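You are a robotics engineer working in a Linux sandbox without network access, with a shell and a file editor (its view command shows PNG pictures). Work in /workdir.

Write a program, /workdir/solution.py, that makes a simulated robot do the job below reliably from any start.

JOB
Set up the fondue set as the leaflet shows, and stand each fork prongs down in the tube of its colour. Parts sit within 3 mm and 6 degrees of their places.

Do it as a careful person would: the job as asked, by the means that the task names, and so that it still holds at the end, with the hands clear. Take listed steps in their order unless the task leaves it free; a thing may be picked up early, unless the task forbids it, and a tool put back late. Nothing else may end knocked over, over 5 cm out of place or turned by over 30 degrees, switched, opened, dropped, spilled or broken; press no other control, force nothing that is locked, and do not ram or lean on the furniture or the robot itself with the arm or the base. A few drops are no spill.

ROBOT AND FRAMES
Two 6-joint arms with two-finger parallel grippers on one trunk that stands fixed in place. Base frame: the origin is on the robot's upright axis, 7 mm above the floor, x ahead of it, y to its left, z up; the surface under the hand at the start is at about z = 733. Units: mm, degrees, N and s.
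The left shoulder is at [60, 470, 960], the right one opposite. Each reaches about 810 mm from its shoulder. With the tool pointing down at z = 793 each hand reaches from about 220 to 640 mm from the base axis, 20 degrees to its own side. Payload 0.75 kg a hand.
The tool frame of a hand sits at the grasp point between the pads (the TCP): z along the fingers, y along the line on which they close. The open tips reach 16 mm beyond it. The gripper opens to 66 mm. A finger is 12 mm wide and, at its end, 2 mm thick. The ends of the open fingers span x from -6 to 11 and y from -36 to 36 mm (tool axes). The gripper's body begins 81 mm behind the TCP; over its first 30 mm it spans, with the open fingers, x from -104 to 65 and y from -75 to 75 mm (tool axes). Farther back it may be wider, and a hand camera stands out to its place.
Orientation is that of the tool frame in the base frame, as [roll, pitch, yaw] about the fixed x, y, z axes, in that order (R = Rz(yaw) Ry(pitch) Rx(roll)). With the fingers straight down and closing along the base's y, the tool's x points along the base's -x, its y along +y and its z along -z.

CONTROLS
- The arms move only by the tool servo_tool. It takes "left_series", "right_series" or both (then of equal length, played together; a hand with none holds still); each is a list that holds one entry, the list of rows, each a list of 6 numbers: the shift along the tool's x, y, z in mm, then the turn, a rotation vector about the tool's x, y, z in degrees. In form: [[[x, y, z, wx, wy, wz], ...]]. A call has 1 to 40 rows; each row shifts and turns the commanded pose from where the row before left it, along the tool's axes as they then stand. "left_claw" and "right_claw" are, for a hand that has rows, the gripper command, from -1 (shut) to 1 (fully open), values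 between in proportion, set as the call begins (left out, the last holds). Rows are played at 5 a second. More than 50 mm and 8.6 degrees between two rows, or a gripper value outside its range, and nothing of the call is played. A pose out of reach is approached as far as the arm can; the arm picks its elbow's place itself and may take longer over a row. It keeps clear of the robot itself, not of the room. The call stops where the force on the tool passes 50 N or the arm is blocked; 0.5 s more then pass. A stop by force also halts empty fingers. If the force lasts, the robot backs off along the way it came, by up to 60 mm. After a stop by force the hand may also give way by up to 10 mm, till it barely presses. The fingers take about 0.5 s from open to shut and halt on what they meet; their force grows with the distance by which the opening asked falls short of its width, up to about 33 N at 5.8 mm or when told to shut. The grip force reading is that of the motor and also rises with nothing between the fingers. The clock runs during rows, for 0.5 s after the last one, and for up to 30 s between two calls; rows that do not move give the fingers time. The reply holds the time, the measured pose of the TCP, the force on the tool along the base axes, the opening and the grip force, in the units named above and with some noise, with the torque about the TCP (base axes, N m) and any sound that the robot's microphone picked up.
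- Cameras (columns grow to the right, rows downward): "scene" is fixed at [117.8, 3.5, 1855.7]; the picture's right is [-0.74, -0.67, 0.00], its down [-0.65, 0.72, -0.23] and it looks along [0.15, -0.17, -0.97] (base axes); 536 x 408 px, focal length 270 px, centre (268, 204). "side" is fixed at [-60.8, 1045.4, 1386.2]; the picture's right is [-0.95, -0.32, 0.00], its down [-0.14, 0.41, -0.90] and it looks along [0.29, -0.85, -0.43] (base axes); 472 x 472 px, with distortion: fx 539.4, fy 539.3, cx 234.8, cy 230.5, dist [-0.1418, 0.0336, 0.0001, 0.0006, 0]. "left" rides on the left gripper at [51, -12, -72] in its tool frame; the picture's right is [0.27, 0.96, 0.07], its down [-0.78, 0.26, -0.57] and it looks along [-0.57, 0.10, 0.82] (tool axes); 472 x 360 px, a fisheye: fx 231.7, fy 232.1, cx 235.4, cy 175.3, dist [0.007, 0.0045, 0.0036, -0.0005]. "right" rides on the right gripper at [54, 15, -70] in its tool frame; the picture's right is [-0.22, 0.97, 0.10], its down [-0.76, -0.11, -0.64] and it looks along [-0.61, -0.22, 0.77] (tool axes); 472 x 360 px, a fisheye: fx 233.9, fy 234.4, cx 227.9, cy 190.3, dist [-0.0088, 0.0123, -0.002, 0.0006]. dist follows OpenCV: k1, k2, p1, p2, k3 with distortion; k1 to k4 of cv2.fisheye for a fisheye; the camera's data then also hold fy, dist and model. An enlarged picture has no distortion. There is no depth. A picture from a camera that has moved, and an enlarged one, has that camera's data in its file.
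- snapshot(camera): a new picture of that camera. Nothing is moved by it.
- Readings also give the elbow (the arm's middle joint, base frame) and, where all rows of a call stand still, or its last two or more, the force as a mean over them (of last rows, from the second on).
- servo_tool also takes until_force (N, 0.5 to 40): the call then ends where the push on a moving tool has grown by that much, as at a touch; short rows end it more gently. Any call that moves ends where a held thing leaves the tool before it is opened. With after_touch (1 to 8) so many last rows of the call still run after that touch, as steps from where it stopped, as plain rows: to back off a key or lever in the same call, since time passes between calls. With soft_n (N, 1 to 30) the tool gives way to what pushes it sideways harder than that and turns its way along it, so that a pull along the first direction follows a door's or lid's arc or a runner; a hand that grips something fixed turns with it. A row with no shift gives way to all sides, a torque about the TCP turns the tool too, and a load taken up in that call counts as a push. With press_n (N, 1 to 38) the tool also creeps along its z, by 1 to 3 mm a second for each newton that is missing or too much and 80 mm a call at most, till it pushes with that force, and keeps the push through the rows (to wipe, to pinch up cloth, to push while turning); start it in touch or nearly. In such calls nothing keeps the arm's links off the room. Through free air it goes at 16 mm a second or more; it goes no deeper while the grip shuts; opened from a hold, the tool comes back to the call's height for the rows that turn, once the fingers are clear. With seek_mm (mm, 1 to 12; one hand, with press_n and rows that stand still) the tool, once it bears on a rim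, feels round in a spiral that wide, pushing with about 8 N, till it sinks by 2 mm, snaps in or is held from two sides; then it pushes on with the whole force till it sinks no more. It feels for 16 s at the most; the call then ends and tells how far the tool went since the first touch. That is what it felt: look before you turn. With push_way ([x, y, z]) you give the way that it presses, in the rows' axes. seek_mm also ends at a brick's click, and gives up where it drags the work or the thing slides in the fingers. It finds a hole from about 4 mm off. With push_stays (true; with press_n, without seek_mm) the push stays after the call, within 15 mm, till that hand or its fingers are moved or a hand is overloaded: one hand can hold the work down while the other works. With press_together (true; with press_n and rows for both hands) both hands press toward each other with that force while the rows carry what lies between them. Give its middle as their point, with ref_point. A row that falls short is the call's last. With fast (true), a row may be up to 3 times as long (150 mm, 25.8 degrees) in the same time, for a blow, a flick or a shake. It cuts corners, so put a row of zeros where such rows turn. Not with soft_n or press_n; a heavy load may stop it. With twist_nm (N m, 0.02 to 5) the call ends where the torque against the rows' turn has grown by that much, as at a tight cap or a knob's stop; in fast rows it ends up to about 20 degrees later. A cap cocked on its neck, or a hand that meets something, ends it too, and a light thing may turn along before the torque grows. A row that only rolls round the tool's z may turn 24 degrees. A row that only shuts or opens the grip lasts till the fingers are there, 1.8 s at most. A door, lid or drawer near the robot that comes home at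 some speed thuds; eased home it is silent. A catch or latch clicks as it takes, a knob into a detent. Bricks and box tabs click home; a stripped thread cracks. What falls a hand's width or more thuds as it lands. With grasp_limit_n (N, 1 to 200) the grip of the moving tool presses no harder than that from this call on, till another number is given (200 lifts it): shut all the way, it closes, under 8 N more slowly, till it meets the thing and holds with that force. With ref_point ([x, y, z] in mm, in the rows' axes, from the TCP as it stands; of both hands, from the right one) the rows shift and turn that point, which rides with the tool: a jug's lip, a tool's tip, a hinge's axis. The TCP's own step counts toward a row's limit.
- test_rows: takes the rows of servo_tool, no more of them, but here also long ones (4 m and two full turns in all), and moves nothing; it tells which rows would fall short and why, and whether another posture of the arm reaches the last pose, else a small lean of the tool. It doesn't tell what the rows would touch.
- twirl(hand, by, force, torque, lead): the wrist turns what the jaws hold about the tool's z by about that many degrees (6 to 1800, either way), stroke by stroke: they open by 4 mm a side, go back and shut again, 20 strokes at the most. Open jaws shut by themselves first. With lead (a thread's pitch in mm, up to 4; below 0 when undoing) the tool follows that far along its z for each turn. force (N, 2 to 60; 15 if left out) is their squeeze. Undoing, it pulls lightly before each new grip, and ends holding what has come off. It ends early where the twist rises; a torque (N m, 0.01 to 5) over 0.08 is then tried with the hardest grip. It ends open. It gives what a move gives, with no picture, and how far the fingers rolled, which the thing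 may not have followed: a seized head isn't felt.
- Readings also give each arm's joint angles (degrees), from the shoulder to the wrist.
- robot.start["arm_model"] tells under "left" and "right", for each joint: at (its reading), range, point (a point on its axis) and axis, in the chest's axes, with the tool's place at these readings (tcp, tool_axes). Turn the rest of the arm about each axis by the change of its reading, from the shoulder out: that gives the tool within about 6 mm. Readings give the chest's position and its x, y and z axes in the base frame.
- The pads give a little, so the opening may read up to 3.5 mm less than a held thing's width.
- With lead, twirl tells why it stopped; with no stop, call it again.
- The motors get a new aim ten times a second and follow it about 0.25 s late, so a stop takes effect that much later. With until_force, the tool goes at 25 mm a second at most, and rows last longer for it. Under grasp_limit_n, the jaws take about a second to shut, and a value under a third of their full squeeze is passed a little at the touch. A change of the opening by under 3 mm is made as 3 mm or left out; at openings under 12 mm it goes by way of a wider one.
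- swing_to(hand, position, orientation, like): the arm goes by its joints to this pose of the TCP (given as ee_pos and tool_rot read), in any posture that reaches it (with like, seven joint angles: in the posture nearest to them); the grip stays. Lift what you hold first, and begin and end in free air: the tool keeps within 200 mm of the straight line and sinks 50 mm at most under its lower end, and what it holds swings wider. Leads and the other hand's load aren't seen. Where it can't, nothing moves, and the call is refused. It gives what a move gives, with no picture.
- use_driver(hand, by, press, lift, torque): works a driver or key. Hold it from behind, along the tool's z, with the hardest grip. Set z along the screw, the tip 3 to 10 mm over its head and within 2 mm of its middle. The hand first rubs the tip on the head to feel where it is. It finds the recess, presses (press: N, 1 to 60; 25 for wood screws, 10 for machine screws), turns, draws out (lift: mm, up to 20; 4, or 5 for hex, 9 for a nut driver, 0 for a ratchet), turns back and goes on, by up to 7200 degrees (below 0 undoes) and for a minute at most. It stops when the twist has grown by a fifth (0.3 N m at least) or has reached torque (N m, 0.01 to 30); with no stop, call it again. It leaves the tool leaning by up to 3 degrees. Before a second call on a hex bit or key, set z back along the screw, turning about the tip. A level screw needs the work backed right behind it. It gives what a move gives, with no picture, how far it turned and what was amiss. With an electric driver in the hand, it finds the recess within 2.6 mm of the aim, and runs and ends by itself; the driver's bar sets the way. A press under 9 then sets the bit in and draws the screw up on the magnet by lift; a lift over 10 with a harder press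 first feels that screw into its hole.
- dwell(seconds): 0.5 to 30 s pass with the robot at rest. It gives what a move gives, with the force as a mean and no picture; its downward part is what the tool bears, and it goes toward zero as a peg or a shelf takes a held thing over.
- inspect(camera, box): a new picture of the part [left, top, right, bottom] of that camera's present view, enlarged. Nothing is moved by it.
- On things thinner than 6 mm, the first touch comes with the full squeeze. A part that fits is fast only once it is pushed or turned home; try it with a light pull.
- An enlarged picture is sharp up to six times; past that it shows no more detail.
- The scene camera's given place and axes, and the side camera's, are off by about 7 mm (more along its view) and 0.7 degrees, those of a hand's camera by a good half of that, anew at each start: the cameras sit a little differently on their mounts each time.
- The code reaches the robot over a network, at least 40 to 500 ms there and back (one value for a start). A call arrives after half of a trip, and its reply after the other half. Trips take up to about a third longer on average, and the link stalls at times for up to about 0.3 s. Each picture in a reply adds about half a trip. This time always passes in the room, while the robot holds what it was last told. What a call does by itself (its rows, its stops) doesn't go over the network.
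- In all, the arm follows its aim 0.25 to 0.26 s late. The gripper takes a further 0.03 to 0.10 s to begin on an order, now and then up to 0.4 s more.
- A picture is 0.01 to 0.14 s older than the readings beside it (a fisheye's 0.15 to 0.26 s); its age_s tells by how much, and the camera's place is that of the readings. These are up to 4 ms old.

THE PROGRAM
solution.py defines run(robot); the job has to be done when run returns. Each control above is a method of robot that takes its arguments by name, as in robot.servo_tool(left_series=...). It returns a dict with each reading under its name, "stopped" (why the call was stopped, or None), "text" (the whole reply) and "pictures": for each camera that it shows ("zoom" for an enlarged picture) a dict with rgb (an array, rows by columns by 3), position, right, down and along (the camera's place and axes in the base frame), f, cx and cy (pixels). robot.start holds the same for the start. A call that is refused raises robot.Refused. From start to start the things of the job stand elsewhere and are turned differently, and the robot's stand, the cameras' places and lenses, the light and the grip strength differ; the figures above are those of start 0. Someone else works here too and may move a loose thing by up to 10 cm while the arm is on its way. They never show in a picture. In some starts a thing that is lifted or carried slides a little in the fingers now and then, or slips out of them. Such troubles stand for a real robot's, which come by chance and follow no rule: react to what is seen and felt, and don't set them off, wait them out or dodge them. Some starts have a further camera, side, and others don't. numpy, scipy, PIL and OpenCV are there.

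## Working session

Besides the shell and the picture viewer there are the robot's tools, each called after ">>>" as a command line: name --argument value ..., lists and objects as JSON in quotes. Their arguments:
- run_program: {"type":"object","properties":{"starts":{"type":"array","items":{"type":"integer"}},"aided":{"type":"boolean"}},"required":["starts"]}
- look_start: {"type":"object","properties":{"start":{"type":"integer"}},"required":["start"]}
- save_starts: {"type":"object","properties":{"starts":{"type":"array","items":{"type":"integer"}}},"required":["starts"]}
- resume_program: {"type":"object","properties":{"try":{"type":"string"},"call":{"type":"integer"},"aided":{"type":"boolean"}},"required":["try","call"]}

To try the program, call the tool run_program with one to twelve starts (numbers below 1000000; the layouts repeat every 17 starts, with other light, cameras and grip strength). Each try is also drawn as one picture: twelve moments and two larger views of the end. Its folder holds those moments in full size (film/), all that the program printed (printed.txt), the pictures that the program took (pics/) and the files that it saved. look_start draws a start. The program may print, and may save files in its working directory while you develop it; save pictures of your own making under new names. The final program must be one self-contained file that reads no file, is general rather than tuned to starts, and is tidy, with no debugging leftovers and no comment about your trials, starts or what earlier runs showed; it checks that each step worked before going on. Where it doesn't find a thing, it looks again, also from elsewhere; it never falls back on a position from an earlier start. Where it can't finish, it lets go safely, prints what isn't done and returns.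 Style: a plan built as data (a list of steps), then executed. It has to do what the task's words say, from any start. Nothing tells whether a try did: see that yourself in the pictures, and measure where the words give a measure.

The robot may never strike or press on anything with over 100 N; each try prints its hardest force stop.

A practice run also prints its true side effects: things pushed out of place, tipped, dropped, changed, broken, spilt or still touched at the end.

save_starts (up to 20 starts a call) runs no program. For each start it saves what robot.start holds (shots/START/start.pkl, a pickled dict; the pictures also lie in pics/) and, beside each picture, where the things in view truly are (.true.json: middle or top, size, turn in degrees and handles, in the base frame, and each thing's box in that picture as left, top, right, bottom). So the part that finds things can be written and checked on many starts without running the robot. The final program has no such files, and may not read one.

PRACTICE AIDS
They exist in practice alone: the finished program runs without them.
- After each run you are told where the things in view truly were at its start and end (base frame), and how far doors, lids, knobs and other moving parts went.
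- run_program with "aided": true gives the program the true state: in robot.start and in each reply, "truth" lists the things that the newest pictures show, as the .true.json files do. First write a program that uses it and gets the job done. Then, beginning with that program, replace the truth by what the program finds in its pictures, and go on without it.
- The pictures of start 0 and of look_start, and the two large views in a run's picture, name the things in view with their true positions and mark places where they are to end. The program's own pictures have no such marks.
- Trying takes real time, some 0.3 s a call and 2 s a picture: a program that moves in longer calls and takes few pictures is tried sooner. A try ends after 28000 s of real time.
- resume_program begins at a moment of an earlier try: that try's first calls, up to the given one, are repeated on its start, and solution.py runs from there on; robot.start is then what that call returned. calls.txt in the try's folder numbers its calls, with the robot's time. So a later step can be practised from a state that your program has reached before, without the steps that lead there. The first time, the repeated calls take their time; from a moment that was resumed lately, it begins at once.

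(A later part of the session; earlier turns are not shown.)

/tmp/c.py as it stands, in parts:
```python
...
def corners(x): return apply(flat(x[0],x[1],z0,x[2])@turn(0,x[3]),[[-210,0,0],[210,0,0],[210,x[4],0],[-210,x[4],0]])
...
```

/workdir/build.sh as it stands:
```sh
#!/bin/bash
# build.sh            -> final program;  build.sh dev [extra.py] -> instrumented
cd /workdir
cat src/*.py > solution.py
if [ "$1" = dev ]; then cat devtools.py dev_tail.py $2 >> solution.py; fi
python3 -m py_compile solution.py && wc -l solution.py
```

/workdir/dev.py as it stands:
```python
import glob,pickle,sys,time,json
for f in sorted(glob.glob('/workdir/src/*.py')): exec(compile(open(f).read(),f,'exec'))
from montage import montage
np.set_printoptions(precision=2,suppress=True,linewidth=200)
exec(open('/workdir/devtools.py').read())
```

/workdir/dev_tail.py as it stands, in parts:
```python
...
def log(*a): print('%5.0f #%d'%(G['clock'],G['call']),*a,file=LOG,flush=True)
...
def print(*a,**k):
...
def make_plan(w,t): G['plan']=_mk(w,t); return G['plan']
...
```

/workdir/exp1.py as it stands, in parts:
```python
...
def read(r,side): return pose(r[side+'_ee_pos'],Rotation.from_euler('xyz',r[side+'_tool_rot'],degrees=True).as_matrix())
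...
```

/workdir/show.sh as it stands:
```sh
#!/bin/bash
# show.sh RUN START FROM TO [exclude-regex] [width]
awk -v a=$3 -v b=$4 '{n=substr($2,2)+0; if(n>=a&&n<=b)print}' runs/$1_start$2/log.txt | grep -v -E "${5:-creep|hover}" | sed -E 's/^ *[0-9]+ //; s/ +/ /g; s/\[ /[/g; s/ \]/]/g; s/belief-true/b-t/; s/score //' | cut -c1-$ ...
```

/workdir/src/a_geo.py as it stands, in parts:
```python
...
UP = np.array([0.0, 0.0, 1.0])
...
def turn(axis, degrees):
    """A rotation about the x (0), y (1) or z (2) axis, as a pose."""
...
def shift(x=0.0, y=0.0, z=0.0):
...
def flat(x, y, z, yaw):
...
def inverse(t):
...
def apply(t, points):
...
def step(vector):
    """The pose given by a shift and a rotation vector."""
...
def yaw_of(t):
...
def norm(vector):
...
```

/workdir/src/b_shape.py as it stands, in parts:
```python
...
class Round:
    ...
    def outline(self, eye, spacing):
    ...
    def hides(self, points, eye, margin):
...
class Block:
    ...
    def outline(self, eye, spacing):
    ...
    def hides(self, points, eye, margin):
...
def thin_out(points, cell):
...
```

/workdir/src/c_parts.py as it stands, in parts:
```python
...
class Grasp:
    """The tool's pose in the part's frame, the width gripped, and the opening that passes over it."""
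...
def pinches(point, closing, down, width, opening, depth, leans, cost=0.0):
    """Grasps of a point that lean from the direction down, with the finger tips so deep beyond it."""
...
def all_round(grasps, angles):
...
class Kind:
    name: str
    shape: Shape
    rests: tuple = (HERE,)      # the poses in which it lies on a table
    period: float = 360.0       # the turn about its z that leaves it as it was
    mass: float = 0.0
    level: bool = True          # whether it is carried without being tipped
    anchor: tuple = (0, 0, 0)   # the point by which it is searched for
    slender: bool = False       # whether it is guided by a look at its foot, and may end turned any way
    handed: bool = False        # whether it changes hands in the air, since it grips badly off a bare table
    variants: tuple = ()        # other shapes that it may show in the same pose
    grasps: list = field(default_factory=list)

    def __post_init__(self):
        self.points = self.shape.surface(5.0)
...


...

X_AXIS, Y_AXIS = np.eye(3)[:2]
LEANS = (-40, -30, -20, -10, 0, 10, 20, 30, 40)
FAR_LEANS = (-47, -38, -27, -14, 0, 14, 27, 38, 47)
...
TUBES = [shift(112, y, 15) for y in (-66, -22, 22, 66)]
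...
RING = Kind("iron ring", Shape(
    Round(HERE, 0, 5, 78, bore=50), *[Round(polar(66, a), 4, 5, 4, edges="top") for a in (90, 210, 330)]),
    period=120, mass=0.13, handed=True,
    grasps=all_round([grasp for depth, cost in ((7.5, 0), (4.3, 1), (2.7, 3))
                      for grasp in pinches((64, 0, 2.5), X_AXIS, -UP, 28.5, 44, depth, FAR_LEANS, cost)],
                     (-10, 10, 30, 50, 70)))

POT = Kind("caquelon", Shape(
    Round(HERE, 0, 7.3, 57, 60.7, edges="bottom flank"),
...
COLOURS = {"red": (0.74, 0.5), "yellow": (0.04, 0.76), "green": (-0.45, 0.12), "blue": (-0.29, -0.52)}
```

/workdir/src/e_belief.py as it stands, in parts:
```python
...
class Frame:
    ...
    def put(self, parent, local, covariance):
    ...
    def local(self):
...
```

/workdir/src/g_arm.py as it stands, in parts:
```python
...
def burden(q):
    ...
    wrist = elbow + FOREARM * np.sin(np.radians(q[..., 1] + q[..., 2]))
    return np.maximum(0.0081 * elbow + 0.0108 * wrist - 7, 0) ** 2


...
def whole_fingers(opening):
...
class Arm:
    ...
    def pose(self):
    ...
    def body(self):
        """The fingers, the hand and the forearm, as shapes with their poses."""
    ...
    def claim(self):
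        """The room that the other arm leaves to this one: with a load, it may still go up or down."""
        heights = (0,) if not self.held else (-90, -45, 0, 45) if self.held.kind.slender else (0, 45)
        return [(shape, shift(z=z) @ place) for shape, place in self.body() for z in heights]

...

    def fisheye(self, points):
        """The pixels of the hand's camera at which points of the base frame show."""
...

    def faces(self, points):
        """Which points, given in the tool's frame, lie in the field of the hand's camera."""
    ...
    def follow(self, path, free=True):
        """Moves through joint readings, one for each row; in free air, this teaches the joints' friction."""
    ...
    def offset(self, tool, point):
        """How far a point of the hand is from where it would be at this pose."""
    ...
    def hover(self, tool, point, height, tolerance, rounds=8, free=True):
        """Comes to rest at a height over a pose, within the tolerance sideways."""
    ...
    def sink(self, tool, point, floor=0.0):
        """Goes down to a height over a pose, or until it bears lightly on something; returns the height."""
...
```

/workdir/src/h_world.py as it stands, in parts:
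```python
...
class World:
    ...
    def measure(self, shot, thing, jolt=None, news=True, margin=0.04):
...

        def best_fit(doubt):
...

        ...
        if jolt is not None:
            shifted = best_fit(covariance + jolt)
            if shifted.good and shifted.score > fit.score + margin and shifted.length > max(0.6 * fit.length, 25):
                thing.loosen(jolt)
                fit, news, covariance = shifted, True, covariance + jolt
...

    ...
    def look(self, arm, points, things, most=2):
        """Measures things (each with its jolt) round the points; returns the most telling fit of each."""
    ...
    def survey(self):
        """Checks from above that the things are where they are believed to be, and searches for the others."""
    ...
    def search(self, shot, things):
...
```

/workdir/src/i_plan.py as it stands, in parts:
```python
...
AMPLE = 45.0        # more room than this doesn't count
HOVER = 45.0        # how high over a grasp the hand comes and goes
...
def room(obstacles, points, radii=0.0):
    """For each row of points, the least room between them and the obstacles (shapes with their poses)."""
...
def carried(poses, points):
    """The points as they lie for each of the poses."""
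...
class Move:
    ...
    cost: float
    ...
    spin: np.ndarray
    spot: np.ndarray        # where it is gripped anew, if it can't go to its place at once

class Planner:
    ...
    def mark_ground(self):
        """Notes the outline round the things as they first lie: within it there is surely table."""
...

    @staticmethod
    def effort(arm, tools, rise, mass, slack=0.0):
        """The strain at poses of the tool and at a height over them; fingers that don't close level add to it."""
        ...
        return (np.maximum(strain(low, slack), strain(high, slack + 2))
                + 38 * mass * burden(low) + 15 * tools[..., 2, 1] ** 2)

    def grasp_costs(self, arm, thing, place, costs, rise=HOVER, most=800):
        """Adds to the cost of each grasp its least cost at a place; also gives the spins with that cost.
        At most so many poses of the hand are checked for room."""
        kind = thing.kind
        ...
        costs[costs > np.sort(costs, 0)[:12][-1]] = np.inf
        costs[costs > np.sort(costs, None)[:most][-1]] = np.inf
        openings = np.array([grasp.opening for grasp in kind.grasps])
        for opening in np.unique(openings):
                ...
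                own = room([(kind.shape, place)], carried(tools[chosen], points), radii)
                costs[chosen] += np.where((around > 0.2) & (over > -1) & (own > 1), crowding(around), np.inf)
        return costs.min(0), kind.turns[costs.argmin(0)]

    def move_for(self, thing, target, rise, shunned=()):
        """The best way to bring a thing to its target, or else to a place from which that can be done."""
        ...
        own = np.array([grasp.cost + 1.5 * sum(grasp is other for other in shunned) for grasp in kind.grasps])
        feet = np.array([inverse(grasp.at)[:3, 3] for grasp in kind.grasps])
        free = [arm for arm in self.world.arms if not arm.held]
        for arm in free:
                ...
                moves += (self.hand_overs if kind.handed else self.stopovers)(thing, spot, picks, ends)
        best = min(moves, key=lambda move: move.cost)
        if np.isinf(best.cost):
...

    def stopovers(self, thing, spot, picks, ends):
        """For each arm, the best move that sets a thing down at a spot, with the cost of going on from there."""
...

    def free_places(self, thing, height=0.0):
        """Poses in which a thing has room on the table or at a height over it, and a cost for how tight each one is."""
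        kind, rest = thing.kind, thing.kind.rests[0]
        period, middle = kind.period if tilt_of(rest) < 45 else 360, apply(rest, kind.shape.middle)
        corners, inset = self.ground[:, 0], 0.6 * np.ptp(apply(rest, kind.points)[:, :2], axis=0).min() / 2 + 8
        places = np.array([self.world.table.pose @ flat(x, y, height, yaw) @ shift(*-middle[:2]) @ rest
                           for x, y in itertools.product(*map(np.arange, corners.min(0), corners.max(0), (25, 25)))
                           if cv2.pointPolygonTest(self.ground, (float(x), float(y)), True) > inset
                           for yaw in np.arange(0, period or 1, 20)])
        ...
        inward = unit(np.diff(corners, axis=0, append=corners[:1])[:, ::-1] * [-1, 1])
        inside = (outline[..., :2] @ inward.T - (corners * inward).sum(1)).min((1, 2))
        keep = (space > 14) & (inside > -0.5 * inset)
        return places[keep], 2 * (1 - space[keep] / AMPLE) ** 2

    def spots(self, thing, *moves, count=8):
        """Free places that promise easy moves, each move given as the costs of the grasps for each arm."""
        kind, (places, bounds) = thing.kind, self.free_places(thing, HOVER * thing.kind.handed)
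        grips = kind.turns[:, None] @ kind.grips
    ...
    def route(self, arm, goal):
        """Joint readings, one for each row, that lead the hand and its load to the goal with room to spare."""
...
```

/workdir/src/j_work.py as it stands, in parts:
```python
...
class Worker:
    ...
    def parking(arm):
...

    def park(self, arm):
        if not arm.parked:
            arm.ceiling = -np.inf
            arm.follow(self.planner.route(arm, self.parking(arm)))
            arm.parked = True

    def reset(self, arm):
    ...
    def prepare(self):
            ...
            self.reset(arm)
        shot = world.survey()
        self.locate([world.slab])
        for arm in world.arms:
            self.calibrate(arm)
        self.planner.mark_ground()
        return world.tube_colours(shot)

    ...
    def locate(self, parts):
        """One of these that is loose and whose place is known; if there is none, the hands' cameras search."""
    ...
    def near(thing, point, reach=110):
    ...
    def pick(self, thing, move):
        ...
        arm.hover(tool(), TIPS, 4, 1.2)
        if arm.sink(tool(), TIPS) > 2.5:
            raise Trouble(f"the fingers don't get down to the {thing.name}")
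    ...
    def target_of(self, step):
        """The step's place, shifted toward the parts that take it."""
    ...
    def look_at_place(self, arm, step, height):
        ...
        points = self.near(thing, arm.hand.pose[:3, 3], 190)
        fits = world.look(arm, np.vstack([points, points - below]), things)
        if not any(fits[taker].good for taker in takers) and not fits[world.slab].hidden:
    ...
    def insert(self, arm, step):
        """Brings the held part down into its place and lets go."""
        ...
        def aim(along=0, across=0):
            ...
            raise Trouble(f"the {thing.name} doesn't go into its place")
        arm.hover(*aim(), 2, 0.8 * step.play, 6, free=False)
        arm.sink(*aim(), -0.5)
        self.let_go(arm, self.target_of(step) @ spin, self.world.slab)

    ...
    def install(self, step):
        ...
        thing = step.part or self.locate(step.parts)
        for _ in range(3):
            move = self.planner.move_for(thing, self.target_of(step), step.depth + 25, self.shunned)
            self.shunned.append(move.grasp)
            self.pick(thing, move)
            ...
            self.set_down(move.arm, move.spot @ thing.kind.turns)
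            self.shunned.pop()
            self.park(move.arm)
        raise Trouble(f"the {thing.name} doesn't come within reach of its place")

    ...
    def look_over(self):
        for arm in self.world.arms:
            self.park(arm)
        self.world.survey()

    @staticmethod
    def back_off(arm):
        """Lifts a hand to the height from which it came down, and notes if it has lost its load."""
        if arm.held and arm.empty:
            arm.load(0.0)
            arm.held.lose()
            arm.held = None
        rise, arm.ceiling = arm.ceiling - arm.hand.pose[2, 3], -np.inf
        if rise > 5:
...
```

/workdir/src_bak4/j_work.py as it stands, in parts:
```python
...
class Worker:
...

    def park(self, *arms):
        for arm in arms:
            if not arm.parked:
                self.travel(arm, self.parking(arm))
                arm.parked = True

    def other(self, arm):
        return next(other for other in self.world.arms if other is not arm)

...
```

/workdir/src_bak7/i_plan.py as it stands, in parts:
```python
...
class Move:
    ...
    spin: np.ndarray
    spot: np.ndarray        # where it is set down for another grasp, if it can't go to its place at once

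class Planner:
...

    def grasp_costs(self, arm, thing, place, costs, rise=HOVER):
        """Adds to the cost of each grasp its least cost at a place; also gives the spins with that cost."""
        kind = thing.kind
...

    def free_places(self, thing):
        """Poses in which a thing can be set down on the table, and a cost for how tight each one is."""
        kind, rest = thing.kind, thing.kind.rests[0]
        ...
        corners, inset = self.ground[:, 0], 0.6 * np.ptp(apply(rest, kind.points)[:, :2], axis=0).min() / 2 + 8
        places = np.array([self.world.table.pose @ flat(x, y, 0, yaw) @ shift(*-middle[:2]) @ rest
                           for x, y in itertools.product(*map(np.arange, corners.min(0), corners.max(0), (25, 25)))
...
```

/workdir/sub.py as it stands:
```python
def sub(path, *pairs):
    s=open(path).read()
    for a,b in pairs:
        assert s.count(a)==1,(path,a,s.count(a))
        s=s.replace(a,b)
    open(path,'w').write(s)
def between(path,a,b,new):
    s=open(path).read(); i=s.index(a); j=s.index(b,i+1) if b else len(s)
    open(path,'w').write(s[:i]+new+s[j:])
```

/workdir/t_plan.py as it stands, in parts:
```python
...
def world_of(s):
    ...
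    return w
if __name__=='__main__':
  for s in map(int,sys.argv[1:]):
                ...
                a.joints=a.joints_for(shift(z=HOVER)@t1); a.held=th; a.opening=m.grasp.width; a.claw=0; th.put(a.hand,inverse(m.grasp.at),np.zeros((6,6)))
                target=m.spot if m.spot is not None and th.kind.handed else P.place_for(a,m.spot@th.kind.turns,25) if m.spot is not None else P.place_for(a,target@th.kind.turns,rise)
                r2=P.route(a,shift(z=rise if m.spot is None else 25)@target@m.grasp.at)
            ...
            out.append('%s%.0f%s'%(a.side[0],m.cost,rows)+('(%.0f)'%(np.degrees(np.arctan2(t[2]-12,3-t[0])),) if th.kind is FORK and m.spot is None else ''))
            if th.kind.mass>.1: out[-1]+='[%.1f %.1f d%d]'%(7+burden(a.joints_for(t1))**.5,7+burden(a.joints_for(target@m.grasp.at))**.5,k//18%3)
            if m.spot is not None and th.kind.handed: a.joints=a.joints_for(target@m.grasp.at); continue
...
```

```bash
cd /workdir && python3 - <<'EOF'
import re,glob,numpy as np
R=[]
for f in sorted(glob.glob('runs/028*/log.txt')+glob.glob('runs/026*/log.txt')):
    cur=None
    for l in open(f):
        m=re.search(r' G ang (\S+) lean (\S+) depth (\S+) sg (\d)',l)
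        if m: cur=[float(v) for v in m.groups()]+[0,0,len(f)+int(f[5:8])*100+int(re.search(r'start(\d+)',f)[1])]; R.append(cur)
        if cur is None: continue
        m=re.search(r'grip 0 -> (\S+)',l)
        if m: cur[4]=float(m[1])
        if 'TROUBLE' in l: cur[5]=1
R=np.array([r for r in R if r[4]>20]); print(len(R))
sh=(R[:,6]>2800)|(R[:,2]<2)
for name,S in(('shallow',R[sh]),('shallow lean',R[sh&(abs(R[:,1])>20)]),('deep',R[~sh])):
  y=S[:,4]-S[:,4].mean(); d=np.sign(S[:,1])*(1-2*S[:,3]); best=[]
  for N in range(3,73,3):
    for off in np.arange(-6,6.1,1):
        a=np.radians(S[:,0]+off*d)*N; A=np.c_[np.cos(a),np.sin(a),a*0+1]; b=np.linalg.lstsq(A,y,rcond=None)[0]; best.append((round(1-((y-A@b)**2).sum()/(y**2).sum(),2),N,off,round(np.degrees(np.arctan2(b[1],b[0]))/N,1)))
  print(name,len(S),[tuple(map(float,b)) for b in sorted(best)[::-1][:4]])
S=R[sh]
for l in sorted(set(S[:,1])):
    for sg in(0,1): print(l,sg,' '.join('%.1f%s'%(r[4],'F'*int(r[5])) for r in S[(S[:,1]==l)&(S[:,3]==sg)]),end=' | ')
    print()
EOF
```

```text
115
shallow 81 [(0.47, 12.0, -4.0, 0.3), (0.46, 12.0, -3.0, 0.1), (0.45, 12.0, -5.0, 0.5), (0.41, 12.0, -2.0, -0.1)]
shallow lean 56 [(0.55, 12.0, -6.0, 1.1), (0.54, 12.0, -5.0, 0.6), (0.5, 12.0, -4.0, 0.2), (0.43, 12.0, -3.0, -0.2)]
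deep 34 [(0.72, 12.0, -3.0, 1.9), (0.71, 12.0, -2.0, 1.9), (0.68, 12.0, -1.0, 1.8), (0.68, 12.0, -4.0, 1.9)]
-47.0 0 28.0 | -47.0 1 26.4 27.9 | 
-40.0 0 25.7 27.6 25.9F 28.4 25.9 25.7 25.7 25.9 26.3 27.4F 26.3 | -40.0 1 25.6 | 
-25.0 0 25.7 27.6 25.7 25.6 28.1 27.7 25.7 25.7 25.7 26.3 26.3 | -25.0 1 25.9 25.7 27.0F 25.6 26.3 25.9 | 
-12.0 0 28.1 26.7 27.4 26.1 | -12.0 1 25.7 25.7 26.4 | 
0.0 0 25.7 25.7 25.7F 28.1 | 0.0 1 27.9 28.4F 28.1F 27.7 25.7 27.4 | 
12.0 0 27.7 28.1 28.1 28.1 | 12.0 1 28.1 28.1 26.3 25.7 | 
25.0 0 25.7 26.0 26.9F 25.6 25.7 25.7 28.1F 27.7F | 25.0 1 26.8F 27.1 25.9 26.3 26.6F | 
40.0 0 25.7 25.7 25.7 25.9 26.6F | 40.0 1 26.0 25.6 25.6 28.2F 28.1F 27.7F | 
```

```bash
cd /workdir && python3 - <<'EOF'
import re,glob,numpy as np
R=[]
for f in sorted(glob.glob('runs/028*/log.txt')+glob.glob('runs/026*/log.txt')):
    cur=None
    for l in open(f):
        m=re.search(r' G ang (\S+) lean (\S+) depth (\S+) sg (\d)',l)
        if m: cur=[float(v) for v in m.groups()]+[0,0,int(f[5:8])*100]; R.append(cur)
        if cur is None: continue
        m=re.search(r'grip 0 -> (\S+)',l)
        if m: cur[4]=float(m[1])
        if 'TROUBLE' in l: cur[5]=1
R=np.array([r for r in R if r[4]>20]); sh=(R[:,6]>=2800)|(R[:,2]<2)
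for S,off in((R[sh],-4),(R[~sh],-2)):
    d=np.sign(S[:,1])*(1-2*S[:,3]); ph=(S[:,0]+off*d)%30
    for b in range(0,30,3): print(b,' '.join('%.1f%s'%(r[4],'F'*int(r[5])) for r in S[(ph>=b)&(ph<b+3)]))
    print()
EOF
./show.sh 028 12 30 44 'creep|pic' 170| tail -8;  ./show.sh 028 13 41 60 'creep' 150 | head -24
```

```text
0 27.6 27.6 26.9F 27.7F 27.4
3 28.1 26.3 27.7 26.3 26.6F 27.7F
6 27.9 26.4 26.0 27.0F 25.6 25.6 28.1 28.1 25.9 25.7 26.4
9 25.9F 25.9 25.7 27.9 28.1 25.7 25.9
12 25.7 25.6 25.7 26.3
15 26.0 25.9 25.7 25.7 25.7 25.7 25.7 25.7 25.7F 26.1
18 25.7 25.7 25.7 25.9 25.6 25.6 25.7 25.7 25.9
21 25.7 25.7 25.7 26.7 26.3 26.3 26.3 27.4
24 25.6 25.7 27.7 27.1 26.6F 26.3 28.1 28.1 28.1
27 25.7 28.4F 28.0 28.2F 26.8F 28.1F 28.4 27.7 27.4F 28.1F 28.1F 28.1

0 29.3 28.4 28.4 28.4 28.3
3 27.7 28.2
6 27.2 27.7 26.8F
9 28.0 26.8
12 26.4
15 26.0 26.0 27.6 25.9 26.0
18 25.6 26.0 25.8 25.7 26.5
21 25.7
24 27.2 26.0 28.6 27.9 27.6
27 27.7 28.4 28.1 28.1 28.4

#32 grip 42 -> 42.0 0.0
#34 grip 54 -> 53.9 0.0
#35 mount [-4.8 -4.4 -3. 0.4 -0.1 -0.2]
#36 grip 66.0 -> 66.1 0.2
#38 travel left err [-0.1 0.2 0.9] q [-62 55 54 60 43 2] open 66.1
#40 travel left err [0.1 1.4 -3.3] q [-69 50 61 62 48 -122] open 66.1
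#41 calib left off [0.2 -0.1 -0.2 -1.7 -1.9 -1.] base [-5.9 2.2 -1.5 0. 0.1 0.] cam [-4.8 -4.9 -2.9 -0. -0.1 -0.3] sd [0.2 0.3 0.3 0.1 0.1 0.1]
#41 TROUBLE there is no way to grip the burner cup and to put it in its place
#41 travel right err [2.1 -0.5 0.2] q [49 33 93 -3 52 -30] open 18.1
#42 pic 7 burner cup 0.64 len 454 d [-0.3 -0.3 -1.8 0.4 0.1 0.5] 
#42 burner cup tilt 0.2 true [42.1 -164.8 11.5] yaw -85 tilt 0 b-t [0.3 -0.5 -1.6]
#44 hover 13 [-0.6 0.3 12.6]
#45 pic 8 burner cup 0.01 len 403 d [-0.1 -0.2 0.1 0. -0. -0.] MISS
#45 burner cup tilt 0.2 true [-22.8 -141.8 11.5] yaw -90 tilt 0 b-t [65.2 -23.5 -1.6]
#46 pic 9 burner cup 0.01 len 406 d [-0.1 0.1 0. -0. -0.1 -0.] MISS
#46 burner cup tilt 0.2 true [-22.8 -141.8 11.5] yaw -90 tilt 0 b-t [65.2 -23.5 -1.6]
#46 TROUBLE the burner cup isn't where it was
#47 straight err [-1.4 0.2 -0.9] 0.3 open 18.1
#59 find burner cup (array([440. , -71.8, 741.5]), 0, 'true [-22.8 -141.8 11.5] yaw -90 tilt 0 b-t [0.2 -0.4 -1.2]')
#59 survey slab 0.66/3091, leaf 0.58/1677, caqu 0.69/1328, ring 0.75/1118, rest 0.58/671, bloc 0.67/531, cove 0.79/780, cup 0.06/648, tin 0.84/450, re
#59 MOVE burner cup right cost 5.3 grasp 82 final real 102
#60 travel right err [0.9 0.9 1.1] q [58 46 72 -34 69 117] open 18.1
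```

```bash
cd /workdir && cat > /tmp/e4.py <<'EOF'
import sys; sys.path.insert(0,'/workdir')
from sub import *
P='/workdir/src/c_parts.py'
sub(P,('''    handed: bool = False        # whether it changes hands in the air, since it grips badly off a bare table
''',''))
between(P,'''    period=120, mass=0.13''','''POT = Kind''','''    period=120, mass=0.13, grasps=all_round(ring_pinches(7.5, 0.0) + ring_pinches(3.9, 1.0), (-15, 15, 45, 75)))

''')
sub(P,('''X_AXIS, Y_AXIS = np.eye(3)[:2]''','''def ring_pinches(depth, cost):
    """Grasps across the ring's band. Leaning fingers bite with one corner, and that is brought onto the x axis."""
    return [Grasp(turn(2, np.clip(12 * g.at[1, 2], -4, 4)) @ g.at, g.width, g.opening, g.cost)
            for g in pinches((64, 0, 2.5), X_AXIS, -UP, 28, 44, depth, FAR_LEANS, cost)]


X_AXIS, Y_AXIS = np.eye(3)[:2]'''))
P='/workdir/src/g_arm.py'
between(P,'''        heights = (0,) if not''','''    def fisheye''','''        heights = (-90, -45, 0, 45) if self.held else (0,)
        return [(shape, shift(z=z) @ place) for shape, place in self.body() for z in heights]

''')
P='/workdir/src/i_plan.py'
between(P,'''    def stopovers(''','''    @staticmethod
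    def cheapest''','')
between(P,'''        free = [arm for arm''','''        best = min(moves''','''        for arm in self.world.arms:
            blind = 25.0 * kind.slender * ~arm.faces(feet)
            picks[arm] = self.grasp_costs(arm, thing, thing.pose, own)
            puts[arm] = self.grasp_costs(arm, thing, target, blind, rise)[0]
            moves.append(self.cheapest(arm, kind, picks[arm][0] + puts[arm], picks[arm][1]))
        if min(move.cost for move in moves) > 6:
            starts, ends = {arm: picks[arm][0] for arm in picks}, {arm: puts[arm] + own for arm in puts}
            for spot in self.spots(thing, starts, ends):
                onward = 4 + min(self.grasp_costs(arm, thing, spot, ends[arm])[0].min() for arm in ends)
                moves += [self.cheapest(arm, kind, self.grasp_costs(arm, thing, spot, costs + onward)[0], spins, spot)
                          for arm, (costs, spins) in picks.items()]
''')
sub(P,('''# where it is gripped anew, if''','''# where it is set down for another grasp, if'''),
('''rise=HOVER, most=800):
        """Adds to the cost of each grasp its least cost at a place; also gives the spins with that cost.
        At most so many poses of the hand are checked for room."""''','''rise=HOVER):
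        """Adds to the cost of each grasp its least cost at a place; also gives the spins with that cost."""'''),
('''        costs[costs > np.sort(costs, None)[:most][-1]] = np.inf
''',''),('(over > -1) &','(over > -2) &'),
('''    def free_places(self, thing, height=0.0):
        """Poses in which a thing has room on the table or at a height over it, and a cost for how tight each one is."""''',
'''    def free_places(self, thing):
        """Poses in which a thing can be set down on the table, and a cost for how tight each one is."""'''),
('flat(x, y, height, yaw)','flat(x, y, 0, yaw)'),(', HOVER * thing.kind.handed)',')'))
P='/workdir/src/j_work.py'
sub(P,('TIPS) > 2.5:','TIPS) > 3.2:'),
('''        self.planner.mark_ground()
''','''        self.look_over()
        self.planner.mark_ground()
'''),
('''        shot = world.survey()
        self.locate''','''        world.survey()
        self.locate'''),
('''        self.look_over()
        self.planner.mark_ground()
''','''        shot = self.look_over()
        self.locate([world.slab])
        self.planner.mark_ground()
'''),
('''        for arm in self.world.arms:
            self.park(arm)
        self.world.survey()''','''        self.park(*self.world.arms)
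        return self.world.survey()'''),
('''    def park(self, arm):
        if not arm.parked:
            arm.ceiling = -np.inf
            arm.follow(self.planner.route(arm, self.parking(arm)))
            arm.parked = True
''','''    def park(self, *arms):
        """Parks these hands, the highest first."""
        for arm in sorted(arms, key=lambda arm: -arm.hand.pose[2, 3]):
            if not arm.parked:
                arm.ceiling = -np.inf
                arm.follow(self.planner.route(arm, self.parking(arm)))
                arm.parked = True
'''),
('''        for _ in range(3):
            move = self''','''        for _ in range(3):
            self.park(*self.world.arms)
            move = self'''),
('''            self.shunned.pop()
            self.park(move.arm)
''','''            self.shunned.pop()
'''))
s=open('/workdir/t_plan.py').read().replace('th.kind.handed','False').replace("k//18%3","k//18%2"); open('/workdir/t_plan.py','w').write(s)
EOF
python3 /tmp/e4.py; ./build.sh dev; python3 t_hov.py 028 | grep -v -E 'h13|h4|ring'; grep -h entered runs/028*/log.txt | awk '{printf "%s %s %s; ",$4,$5,$6}'; echo; (timeout 560 python3 t_plan.py 0 1 2 3 4 5 6 7 8 > /tmp/p1.txt 2>&1 &  timeout 560 python3 t_plan.py 9 10 11 12 13 14 15 16 > /tmp/p2.txt 2>&1; wait); cat /tmp/p1.txt /tmp/p2.txt | sed -E 's/^([0-9]+) \[[^]]*\] -?[0-9]+  ([^ ]+ ){6}/\1 /; s/\] ([lr][0-9]+[>(][^[]*)$/]/'
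```

```text
2308 solution.py
cup sink4 5 n 1/1.6/2 lat 0.6/1.7/2.1 ang 0.4/0.5/0.5 maxlat 1.0/2.0/2.1 z -1.4..0.8
cup h8.5 4 n 7/8/8 lat 0.9/1.3/1.3 ang 0.4/0.6/0.7 z -1.7..1.9
cup sink8.5 4 n 2/3.4/4 lat 0.7/1.3/1.5 ang 0.6/0.8/0.8 maxlat 0.9/1.4/1.6 z -0.5..2.9
cup h2 4 n 2/5.1/6 lat 0.7/0.7/0.7 ang 0.9/1.1/1.2 z -2.7..0.2
cup sink2 3 n 2/2/2 lat 1.0/1.2/1.2 ang 0.8/0.9/0.9 maxlat 1.0/1.2/1.2 z -1.0..1.0
tin sink4 4 n 1/1/1 lat 0.3/0.5/0.6 ang 0.5/0.8/0.9 maxlat 0.3/0.5/0.6 z -0.9..0.6
tin h25 4 n 2/2.7/3 lat 0.8/1.1/1.1 ang 0.3/0.4/0.4 z -1.4..-0.7
tin h20.5 4 n 2.5/5.1/6 lat 0.3/0.6/0.6 ang 0.3/0.4/0.4 z -1.2..0.5
tin sink20.5 4 n 3.5/4/4 lat 1.2/2.0/2.3 ang 0.6/0.8/0.9 maxlat 1.9/2.2/2.3 z 1.0..2.4
tin sink2 4 n 2/2/2 lat 1.1/2.5/2.9 ang 0.6/0.7/0.8 maxlat 1.3/2.5/2.9 z -0.2..0.8
cover sink4 51 n 2/3/4 lat 0.8/1.7/2.4 ang 0.5/0.9/1.2 maxlat 0.9/1.7/2.4 z -2.0..3.5
cover h17 4 n 1.5/2.7/3 lat 0.8/1.1/1.2 ang 0.3/0.6/0.6 z -0.6..0.7
cover h12.5 4 n 2/4.4/5 lat 0.5/0.6/0.6 ang 0.2/0.5/0.6 z -0.4..1.2
cover sink12.5 4 n 3/4.4/5 lat 0.8/1.2/1.2 ang 0.6/0.8/0.9 maxlat 1.0/1.2/1.2 z -0.4..1.7
cover sink2 4 n 1/2.4/3 lat 0.9/1.1/1.2 ang 0.6/0.7/0.7 maxlat 1.0/1.6/1.7 z -0.9..-0.2
cover h8 37 n 2/3/4 lat 1.0/1.9/2.4 ang 0.4/0.7/1.1 z -1.2..1.4
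cover sink8 37 n 4/4/4 lat 1.2/2.7/3.6 ang 0.5/1.1/1.5 maxlat 1.4/2.7/3.6 z -0.3..7.2
cover h2 3 n 4/5.6/6 lat 0.7/0.8/0.9 ang 0.6/0.7/0.7 z -0.9..1.0
True 0.5 0.9; True 1.7 0.2; True 2.2 0.2; True 3.4 0.7; True 2.8 0.7; True 1.5 1.0; True 0.8 1.1; True 1.4 0.6; True 0.7 1.2; True 0.1 1.5; True 1.9 1.1; True -0.1 0.1; 
0 l6[7.0 7.0 d1]>r1[7.0 7.0 d1] r0[7.0 7.0 d0]
1 l13[7.8 8.0 d1] r1[7.0 7.2 d0]
2 l11[7.1 7.5 d1]>r3[7.0 7.5 d1] r1[7.0 7.3 d0]
3 l8[7.0 7.0 d1]>r3[7.0 7.5 d1] r1[7.0 7.2 d0]
4 l11[7.5 7.3 d1]>r1[7.0 7.0 d1] r5[7.5 7.7 d1]
5 l8[7.2 7.0 d1]>r2[7.0 7.2 d1] r5[7.0 7.0 d0]>r1[7.0 7.1 d0]
6 l7[7.2 7.9 d0] r10[7.4 7.0 d1]>r4[7.0 7.7 d1]
7 l21[8.1 7.6 d1]>r6[7.0 7.9 d1] r9[7.0 7.0 d0]>r5[7.0 7.8 d1]
8 l8[7.0 8.2 d0] r6[7.1 7.0 d0]>r2[7.0 7.3 d0]
9 l10[7.8 7.1 d1]>r1[7.0 7.0 d1] r3[7.5 7.4 d0]
10 l13[7.7 7.2 d1]>r4[7.0 7.6 d1] r16[8.2 7.0 d0]>r2[7.0 7.4 d0]
11 l13[7.2 7.0 d1]>r8[7.0 8.1 d1] r11[7.0 7.0 d0]>r6[7.0 7.9 d0]
12 l10[7.0 7.2 d1]>r4[7.0 7.6 d1] r2[7.0 7.4 d1]
13 l18[7.8 7.4 d1]>r4[7.0 7.6 d1] r6[7.0 7.0 d0]>r2[7.0 7.4 d0]
14 l15[7.0 8.4 d1] r3[7.0 7.6 d0]
15 l9[7.0 8.0 d0] r5[7.0 7.8 d1]
16 l12[7.4 7.2 d1]>r3[7.0 7.3 d1] r5[7.6 7.6 d0]
```

```bash
cd /workdir && python3 - <<'EOF'
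import sys; sys.path.insert(0,'/workdir')
from sub import *
sub('src/g_arm.py',('- 7, 0) ** 2','- 7, 0) ** 4'))
sub('src/i_plan.py',('38 * mass','30 * mass'))
sub('src/j_work.py',('''        arm.hover(*aim(), 2, 0.8 * step.play, 6, free=False)
        arm.sink(*aim(), -0.5)
''','''        for tolerance in step.play * np.array([1.0, 1.3, 1.6]):
            arm.hover(*aim(), 2, 0.7 * tolerance, 5, free=False)
            arm.sink(*aim(), 0.4)
            if norm(arm.offset(*aim())[:2]) < tolerance:
                break
'''))
EOF
grep -h -E 'DONE|FINAL' runs/028_start{2,13}/log.txt | sed -E 's/ +/ /g; s/belief-true/b-t/' | cut -c1-150; n=$(grep -m1 DONE runs/028_start2/log.txt | sed -E 's/.*#([0-9]+).*/\1/'); ./show.sh 028 2 $((n-9)) $n 'xxx' 110; grep -m1 MOVE runs/028_start2/log.txt
```

```text
 130 #72 DONE burner cup error 0.66 [ 1. 0.3 -1. -0.3 -0.1 -3.9] true [-52.9 -24.7 27.5] yaw -19 tilt 0 b-t [ 0.2 -0.7 -0.4]
 187 #113 DONE fuel tin error 0.10 [ 0.1 0.4 -0.3 -0.6 0.4 120.2] true [-45.6 2.3 34.5] yaw 77 tilt 0 b-t [ 0.7 -1.8 0.2]
 240 #152 DONE burner cover error 0.40 [-0.8 0.8 -1.1 0.1 -0.1 0.5] true [-39.6 -24.7 46.5] yaw 15 tilt 0 b-t [ 0.8 -0.7 -1.1]
 851 #616 FINAL burner cup tries 1 error 0.59 true [-52.9 -24.7 27.5] yaw -18 tilt 0 b-t [ 0.7 -2.5 -0.6]
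 851 #616 FINAL fuel tin tries 1 error 0.10 true [-45.9 1.4 34.5] yaw 77 tilt 0 b-t [ 0.9 -0.8 0.2]
 851 #616 FINAL burner cover tries 1 error 0.40 true [-38.6 -25. 46.5] yaw 15 tilt 0 b-t [-0.2 -0.5 -1.1]
 161 #94 DONE burner cup error 0.35 [ 0.9 0.5 -0.4 -0.1 -0.4 0.4] true [-51.1 -25. 28.5] yaw -15 tilt 0 b-t [ 0.2 -0.8 -0.8]
 213 #132 DONE fuel tin error 0.67 [ -2.6 1.5 0.4 -0.6 0. 150. ] true [-47.1 1.1 35.5] yaw 138 tilt 0 b-t [-0.6 0.5 -0.1]
 270 #175 DONE burner cover error 0.70 [-0.6 2. -1.1 0.1 -0.2 0. ] true [-39. -23.7 46.5] yaw 15 tilt 0 b-t [-0.2 -0.7 -1.2]
 893 #632 FINAL burner cup tries 2 error 0.48 true [-54.2 -24.9 28.5] yaw -17 tilt 0 b-t [ 0. -0.3 -1.5]
 893 #632 FINAL fuel tin tries 1 error 0.63 true [-46.2 1.3 35.5] yaw 138 tilt 0 b-t [-1.4 0.1 -0.1]
 893 #632 FINAL burner cover tries 1 error 0.69 true [-39. -23.7 46.5] yaw 15 tilt 0 b-t [-0.2 -0.7 -1.1]
#63 pic 12 slab 0.00 len 0 d [-0. 0. -0. 0. 0. 0.] MISS
#63 pic 12 burner cup 0.76 len 61 d [0.3 0. 0.1 0.1 -0.4 -0.2] 
#63 burner cup tilt 0.7 true [-53.1 -25.7 27.5] yaw -19 tilt 1 b-t [0.7 -1.7 0.1]
#63 entered True 0.1 1.5
#64 creep err [-1.5 -0.1 -0.6] 0.8 sl 0+--++ open 11.2
#65 creep err [-0.2 0.2 -2.4] 0.8 sl 0+0+-- open 11.2
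#66 creep err [-1.2 2.2 -2.5] 0.8 sl 0-0-++ open 11.2
#67 creep err [0. 0.5 -1.9] 0.8 sl 000+-- open 11.2
#68 creep err [-0.8 0.1 -1.3] 1.1 sl 0-0-++ open 11.2
#69 creep err [-0.7 0.1 -2.7] 1.2 sl 000+-- open 11.2
#69 hover 2 [-0.7 0.1 -0.7]
#69 sink [-0.7 0.1 -0.7]
#70 grip 23.2 -> 23.1 0.0
#71 straight err [-0.4 0.4 0.9] 0.5 open 23.1
#72 pic 13 slab 0.67 len 462 d [-1. 1.6 1.2 -0.1 -0.1 2.6] 
#72 pic 13 burner cup 0.68 len 356 d [0.5 1.1 -1.1 -0.3 -0.1 -2.9] 
#72 burner cup tilt 0.3 true [-52.9 -24.7 27.5] yaw -19 tilt 0 b-t [0.2 -0.7 -0.5]
#72 DONE burner cup error 0.66 [1. 0.3 -1. -0.3 -0.1 -3.9] true [-52.9 -24.7 27.5] yaw -19 tilt 0 b-t [0.2 -0.
   78 #38 MOVE burner cup left cost 12.1 grasp 9 final real 80
```

```bash
cd /workdir && ./show.sh 028 2 37 63 'creep' 140; python3 montage.py v/m.jpg 3 1200 runs/028_start2/o00{8,9}.jpg runs/028_start2/o01{0,1,2,3}.jpg
```

```text
#37 travel left err [1.8 0.1 3.9] q [-47 44 59 -13 36 -101] open 66.0
#38 pic 6 slab 0.65 len 2780 d [1.5 -0.1 1. -0.2 -0.7 0.] 
#38 calib left off [0.2 -0.1 -0.4 -0.8 2.5 1.8] base [0.1 1.9 0.1 0.2 0.1 0.] cam [-3.3 4.1 4.9 -0.2 0.4 0.] sd [0.2 0.2 0.2 0.1 0.1 0.1]
#38 MOVE burner cup left cost 12.1 grasp 9 final real 80
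#39 travel left err [-2.8 1.5 -1.4] q [-60 48 74 -39 25 56] open 26.1
#40 pic 7 burner cup 0.65 len 414 d [-1.3 -2.1 -3.8 -0.5 0. 0.3] 
#40 burner cup tilt 0.1 true [7.2 -222.3 10.5] yaw -100 tilt 0 b-t [0.7 -1.9 -0.8]
#42 hover 13 [-0.4 -0.2 13.3]
#43 pic 8 burner cup 0.68 len 210 d [-0.6 0.3 1.3 0. -0.1 0.2] 
#43 burner cup tilt 0.2 true [7.2 -222.3 10.5] yaw -100 tilt 0 b-t [0.8 -1.8 -0.5]
#44 hover 4 [-0.1 0.7 3.7]
#45 sink [-1.9 0.9 -1.4]
#46 grip 0 -> 11.2 33.0
#47 straight err [-0.9 1.6 -2.3] 0.8 open 11.2
#48 pic 9 burner cup 0.63 len 60 d [-0.8 0.5 0.7 0.4 -0.1 0.9] 
#48 burner cup tilt 0.7 true [5.8 -224. 53.5] yaw -99 tilt 0 b-t [0.9 -1.9 0.2]
#49 travel left err [0.3 0.4 0.3] q [-60 62 46 41 53 -77] open 11.2
#50 pic 10 slab 0.67 len 552 d [-1.9 -0.2 -2. -0.2 0. 0.3] 
#50 pic 10 burner cup 0.67 len 68 d [-0. 0.1 0. 0. -0.2 -0.] 
#50 burner cup tilt 0.1 true [-50.7 -24.2 60.5] yaw -16 tilt 0 b-t [0.4 -0.9 0.7]
#51 hover 13 [-0. 0.7 13.5]
#52 pic 11 slab 0.68 len 71 d [1. -2.4 0.6 0. -0. -2.6] 
#52 pic 11 burner cup 0.75 len 64 d [-0.1 -0.1 -0.1 -0.1 0.4 -0.] 
#52 burner cup tilt 0.7 true [-52.9 -24.7 41.5] yaw -16 tilt 0 b-t [0.6 -1.7 -0.1]
#60 hover 8.5 [0.6 1.2 10.4]
#62 sink [-1.4 0.4 -0.5]
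#63 pic 12 slab 0.00 len 0 d [-0. 0. -0. 0. 0. 0.] MISS
#63 pic 12 burner cup 0.76 len 61 d [0.3 0. 0.1 0.1 -0.4 -0.2] 
#63 burner cup tilt 0.7 true [-53.1 -25.7 27.5] yaw -19 tilt 1 b-t [0.7 -1.7 0.1]
#63 entered True 0.1 1.5
```

View /workdir/v/m.jpg

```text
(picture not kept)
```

```bash
cd /workdir && cat > /tmp/e5.py <<'EOF'
import sys; sys.path.insert(0,'/workdir')
from sub import *
sub('src/h_world.py',('''            shifted = best_fit(covariance + jolt)
''','''            shifted = best_fit(covariance + jolt)
            margin += 25 / max(shifted.length, 1) if thing is self.slab else 0
'''))
sub('src/j_work.py',('''        fits = world.look(arm, np.vstack([points, points - below]), things)''',
'''        landmarks = self.near(world.slab, self.target_of(step)[:3, 3], 80)
        fits = world.look(arm, np.vstack([points, points - below, landmarks]), things)'''))
sub('src/i_plan.py',('''        feet = np.array([inverse(grasp.at)[:3, 3] for grasp in kind.grasps])
''',''),('''            blind = 25.0 * kind.slender * ~arm.faces(feet)
''',''),('''target, blind, rise)''','''target, self.blindness(arm, kind), rise)'''),
('''    def move_for(''','''    @staticmethod
    def blindness(arm, kind):
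        """For each grasp, a cost for how little of the held part the hand's camera sees."""
        places = np.linalg.inv(kind.grips)
        if kind.slender:
            return 25.0 * ~arm.faces(places[:, :3, 3])
        eye = arm.camera.local[:3, 3]
        shares = np.array([(arm.faces(points) & ~whole_fingers(round(grasp.width)).hides(points, eye)).mean()
                           for grasp, points in zip(kind.grasps, carried(places, thin_out(kind.points, 10)))])
        return 4 * (1 - shares / shares.max()) ** 2

    def move_for('''))
EOF
python3 /tmp/e5.py; ./build.sh dev;  (timeout 560 python3 t_plan.py 0 1 2 3 4 5 6 7 8 > /tmp/p1.txt 2>&1 &  timeout 560 python3 t_plan.py 9 10 11 12 13 14 15 16 > /tmp/p2.txt 2>&1; wait); cat /tmp/p1.txt /tmp/p2.txt | sed -E 's/^([0-9]+) \[[^]]*\] -?[0-9]+ /\1 /; s/\] ([lr][0-9]+[>(][^[]*)$/]/; s/ d.\]/]/g; s/\[7.[0-7] 7.[0-7]\]//g'
```

```text
2322 solution.py
0  r2 r2 r1 r1 r1 r0 l6>r1 r1
1  r7>r3 r3 l6>r1 r5 r1 r0 l11[7.7 8.0] r1
2  r5 r4 r2 r6 r1 r0 l9>r3 r2
3  r9 r4 l11>r6 r6 r1 r1 l7>r2 r2
4  r2 r2 r1 r1 r1 r0 l10>r1 r3
5  r4 r3 l5>r1 r3 r1 r0 l7>r2 r4
6  r7>l2 r6 r2 r9>l4 r4 r1 l6 r8>r3
7  r16 r6 r8>r3 r8 r4 r1 l18[8.2 7.4]>r5[7.0 7.9] r8>r3
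8  r9 r4 r4 r7 r3 r0 l8>r3 r6>r1
9  r3 r2 r2 r1 r0 r0 l9>r2 r2
10  r7 r4 r5 r6 r2 r1 l11>r3 r16[8.3 7.0]>r2
11  r17>l13 r8 r5 r14 r4 r1 l13>r8[7.0 8.3] r9>r5[7.0 7.8]
12  r8 r4 r3 r8 r3 r1 l8>r3 r2
13  r6 r4 r4 r4 r3 r0 l15>r3 r6>r2
14  r8 r5 l9>l5 r9 r1 r1 l20[7.0 9.0] r2
15  l3 r7 r7>r2 r9 r4 r1 l8[7.0 7.9] r4
16  r6 r3 l6>r2 r3 r2 r0 l11>r2 r2
```

```bash
cd /workdir && sed -i 's/\*\*\.5/**.25/g' t_plan.py && cat > t_ho.py <<'EOF'
exec(open('t_plan.py').read().split("if __name__")[0])
for s in map(int,sys.argv[1:]):
    w=world_of(s); P=Planner(w); P.mark_ground(); S=w.slab.pose
    for st in make_plan(w,dict(zip(COLOURS,TUBES))):
        th=next(p for p in st.parts if not p.seated)
        if th is w.ring: break
        th.seated=True; th.put(w.slab,st.place,np.zeros((6,6)))
    own=np.array([g.cost for g in RING.grasps]); picks={a:P.grasp_costs(a,th,th.pose,own) for a in w.arms}; puts={a:P.grasp_costs(a,th,S@st.place,0*own,34)[0] for a in w.arms}
    ends={a:puts[a]+own for a in w.arms}; pl=P.free_places(th)[0]
    print(s,np.unique(pl[:,:2,3].round(),axis=0).tolist()[:8],len(pl)//6)
    for sp in P.spots(th,{a:picks[a][0] for a in w.arms},ends)[:4]:
        print('   ',sp[:2,3].round(),round(yaw_of(sp)),'%.1f %.1f'%(P.grasp_costs(w.arms[1],th,sp,picks[w.arms[1]][0])[0].min(),P.grasp_costs(w.arms[0],th,sp,ends[w.arms[0]])[0].min()),end='')
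    print()
EOF
python3 t_ho.py 14 1; python3 - <<'EOF'
import cv2
im=cv2.imread('/workdir/shots/14/pics/000_scene.png'); cv2.imwrite('/workdir/v/m.jpg',im)
EOF
```

```text
14 [[485.0, -282.0], [485.0, -257.0], [510.0, -257.0], [535.0, -257.0], [585.0, -232.0], [610.0, -232.0], [635.0, -232.0]] 7

1 [[371.0, -262.0], [371.0, -237.0], [371.0, -212.0], [371.0, -187.0], [371.0, -162.0], [371.0, -137.0], [396.0, -287.0], [396.0, -262.0]] 9
    [ 371. -137.] 100 7.9 2.0    [ 371. -137.] 0 13.2 2.9    [ 371. -162.] 80 23.6 2.0    [ 371. -187.] 100 inf 2.0
```

View /workdir/v/m.jpg

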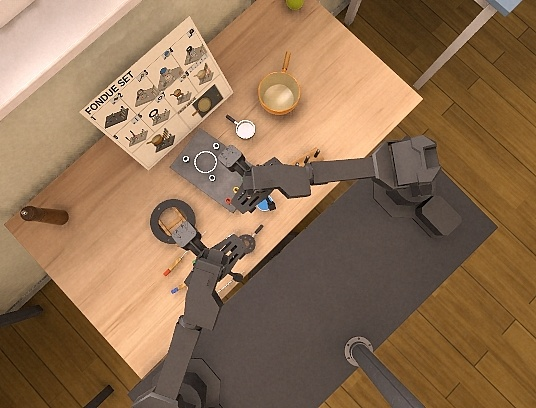

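```bash
cd /workdir && cat > /tmp/e6.py <<'EOF'
import sys; sys.path.insert(0,'/workdir')
from sub import *
sub('src/i_plan.py',('''        corners, inset = self.ground[:, 0], 0.6 * np.ptp(apply(rest, kind.points)[:, :2], axis=0).min() / 2 + 8
''','''        corners, width = self.ground[:, 0], np.ptp(apply(rest, kind.points)[:, :2], axis=0).min()
        grid = map(np.arange, corners.min(0), corners.max(0), (15 if width > 50 else 25, 25))
'''),('''itertools.product(*map(np.arange, corners.min(0), corners.max(0), (25, 25)))''','''itertools.product(*grid)'''),
('''True) > inset''','''True) > 0.12 * width + 8'''),
('''        inside = (outline[..., :2] @ inward.T - (corners * inward).sum(1)).min((1, 2))
        keep = (space > 14) & (inside > -0.5 * inset)
        return places[keep], 2 * (1 - space[keep] / AMPLE) ** 2
''','''        overhang = np.maximum((corners * inward).sum(1) - outline[..., :2] @ inward.T, 0).max((1, 2))
        keep = (space > 12) & (overhang < 0.3 * width + 4)
        return places[keep], (2 * (1 - space / AMPLE) ** 2 + (overhang / 35) ** 2)[keep]
'''))
EOF
python3 /tmp/e6.py; python3 t_ho.py 14 1; ./build.sh dev
```

```text
14 [[285.0, -107.0], [285.0, -82.0], [300.0, -157.0], [300.0, -132.0], [300.0, -107.0], [300.0, -82.0], [315.0, -132.0], [465.0, -307.0]] 25
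    [300. -82.] 20 4.6 4.2    [285. -82.] 60 2.8 5.0    [ 300. -132.] 20 12.1 7.0    [ 285. -107.] 0 3.0 5.4
1 [[331.0, -112.0], [331.0, -87.0], [331.0, -62.0], [331.0, -37.0], [331.0, -12.0], [346.0, -287.0], [346.0, -262.0], [346.0, -237.0]] 38
    [346. -12.] 80 1.3 2.0    [346. -62.] 80 1.6 2.0    [331. -12.] 40 1.4 2.2    [346. -37.] 100 1.8 2.0
2323 solution.py
```

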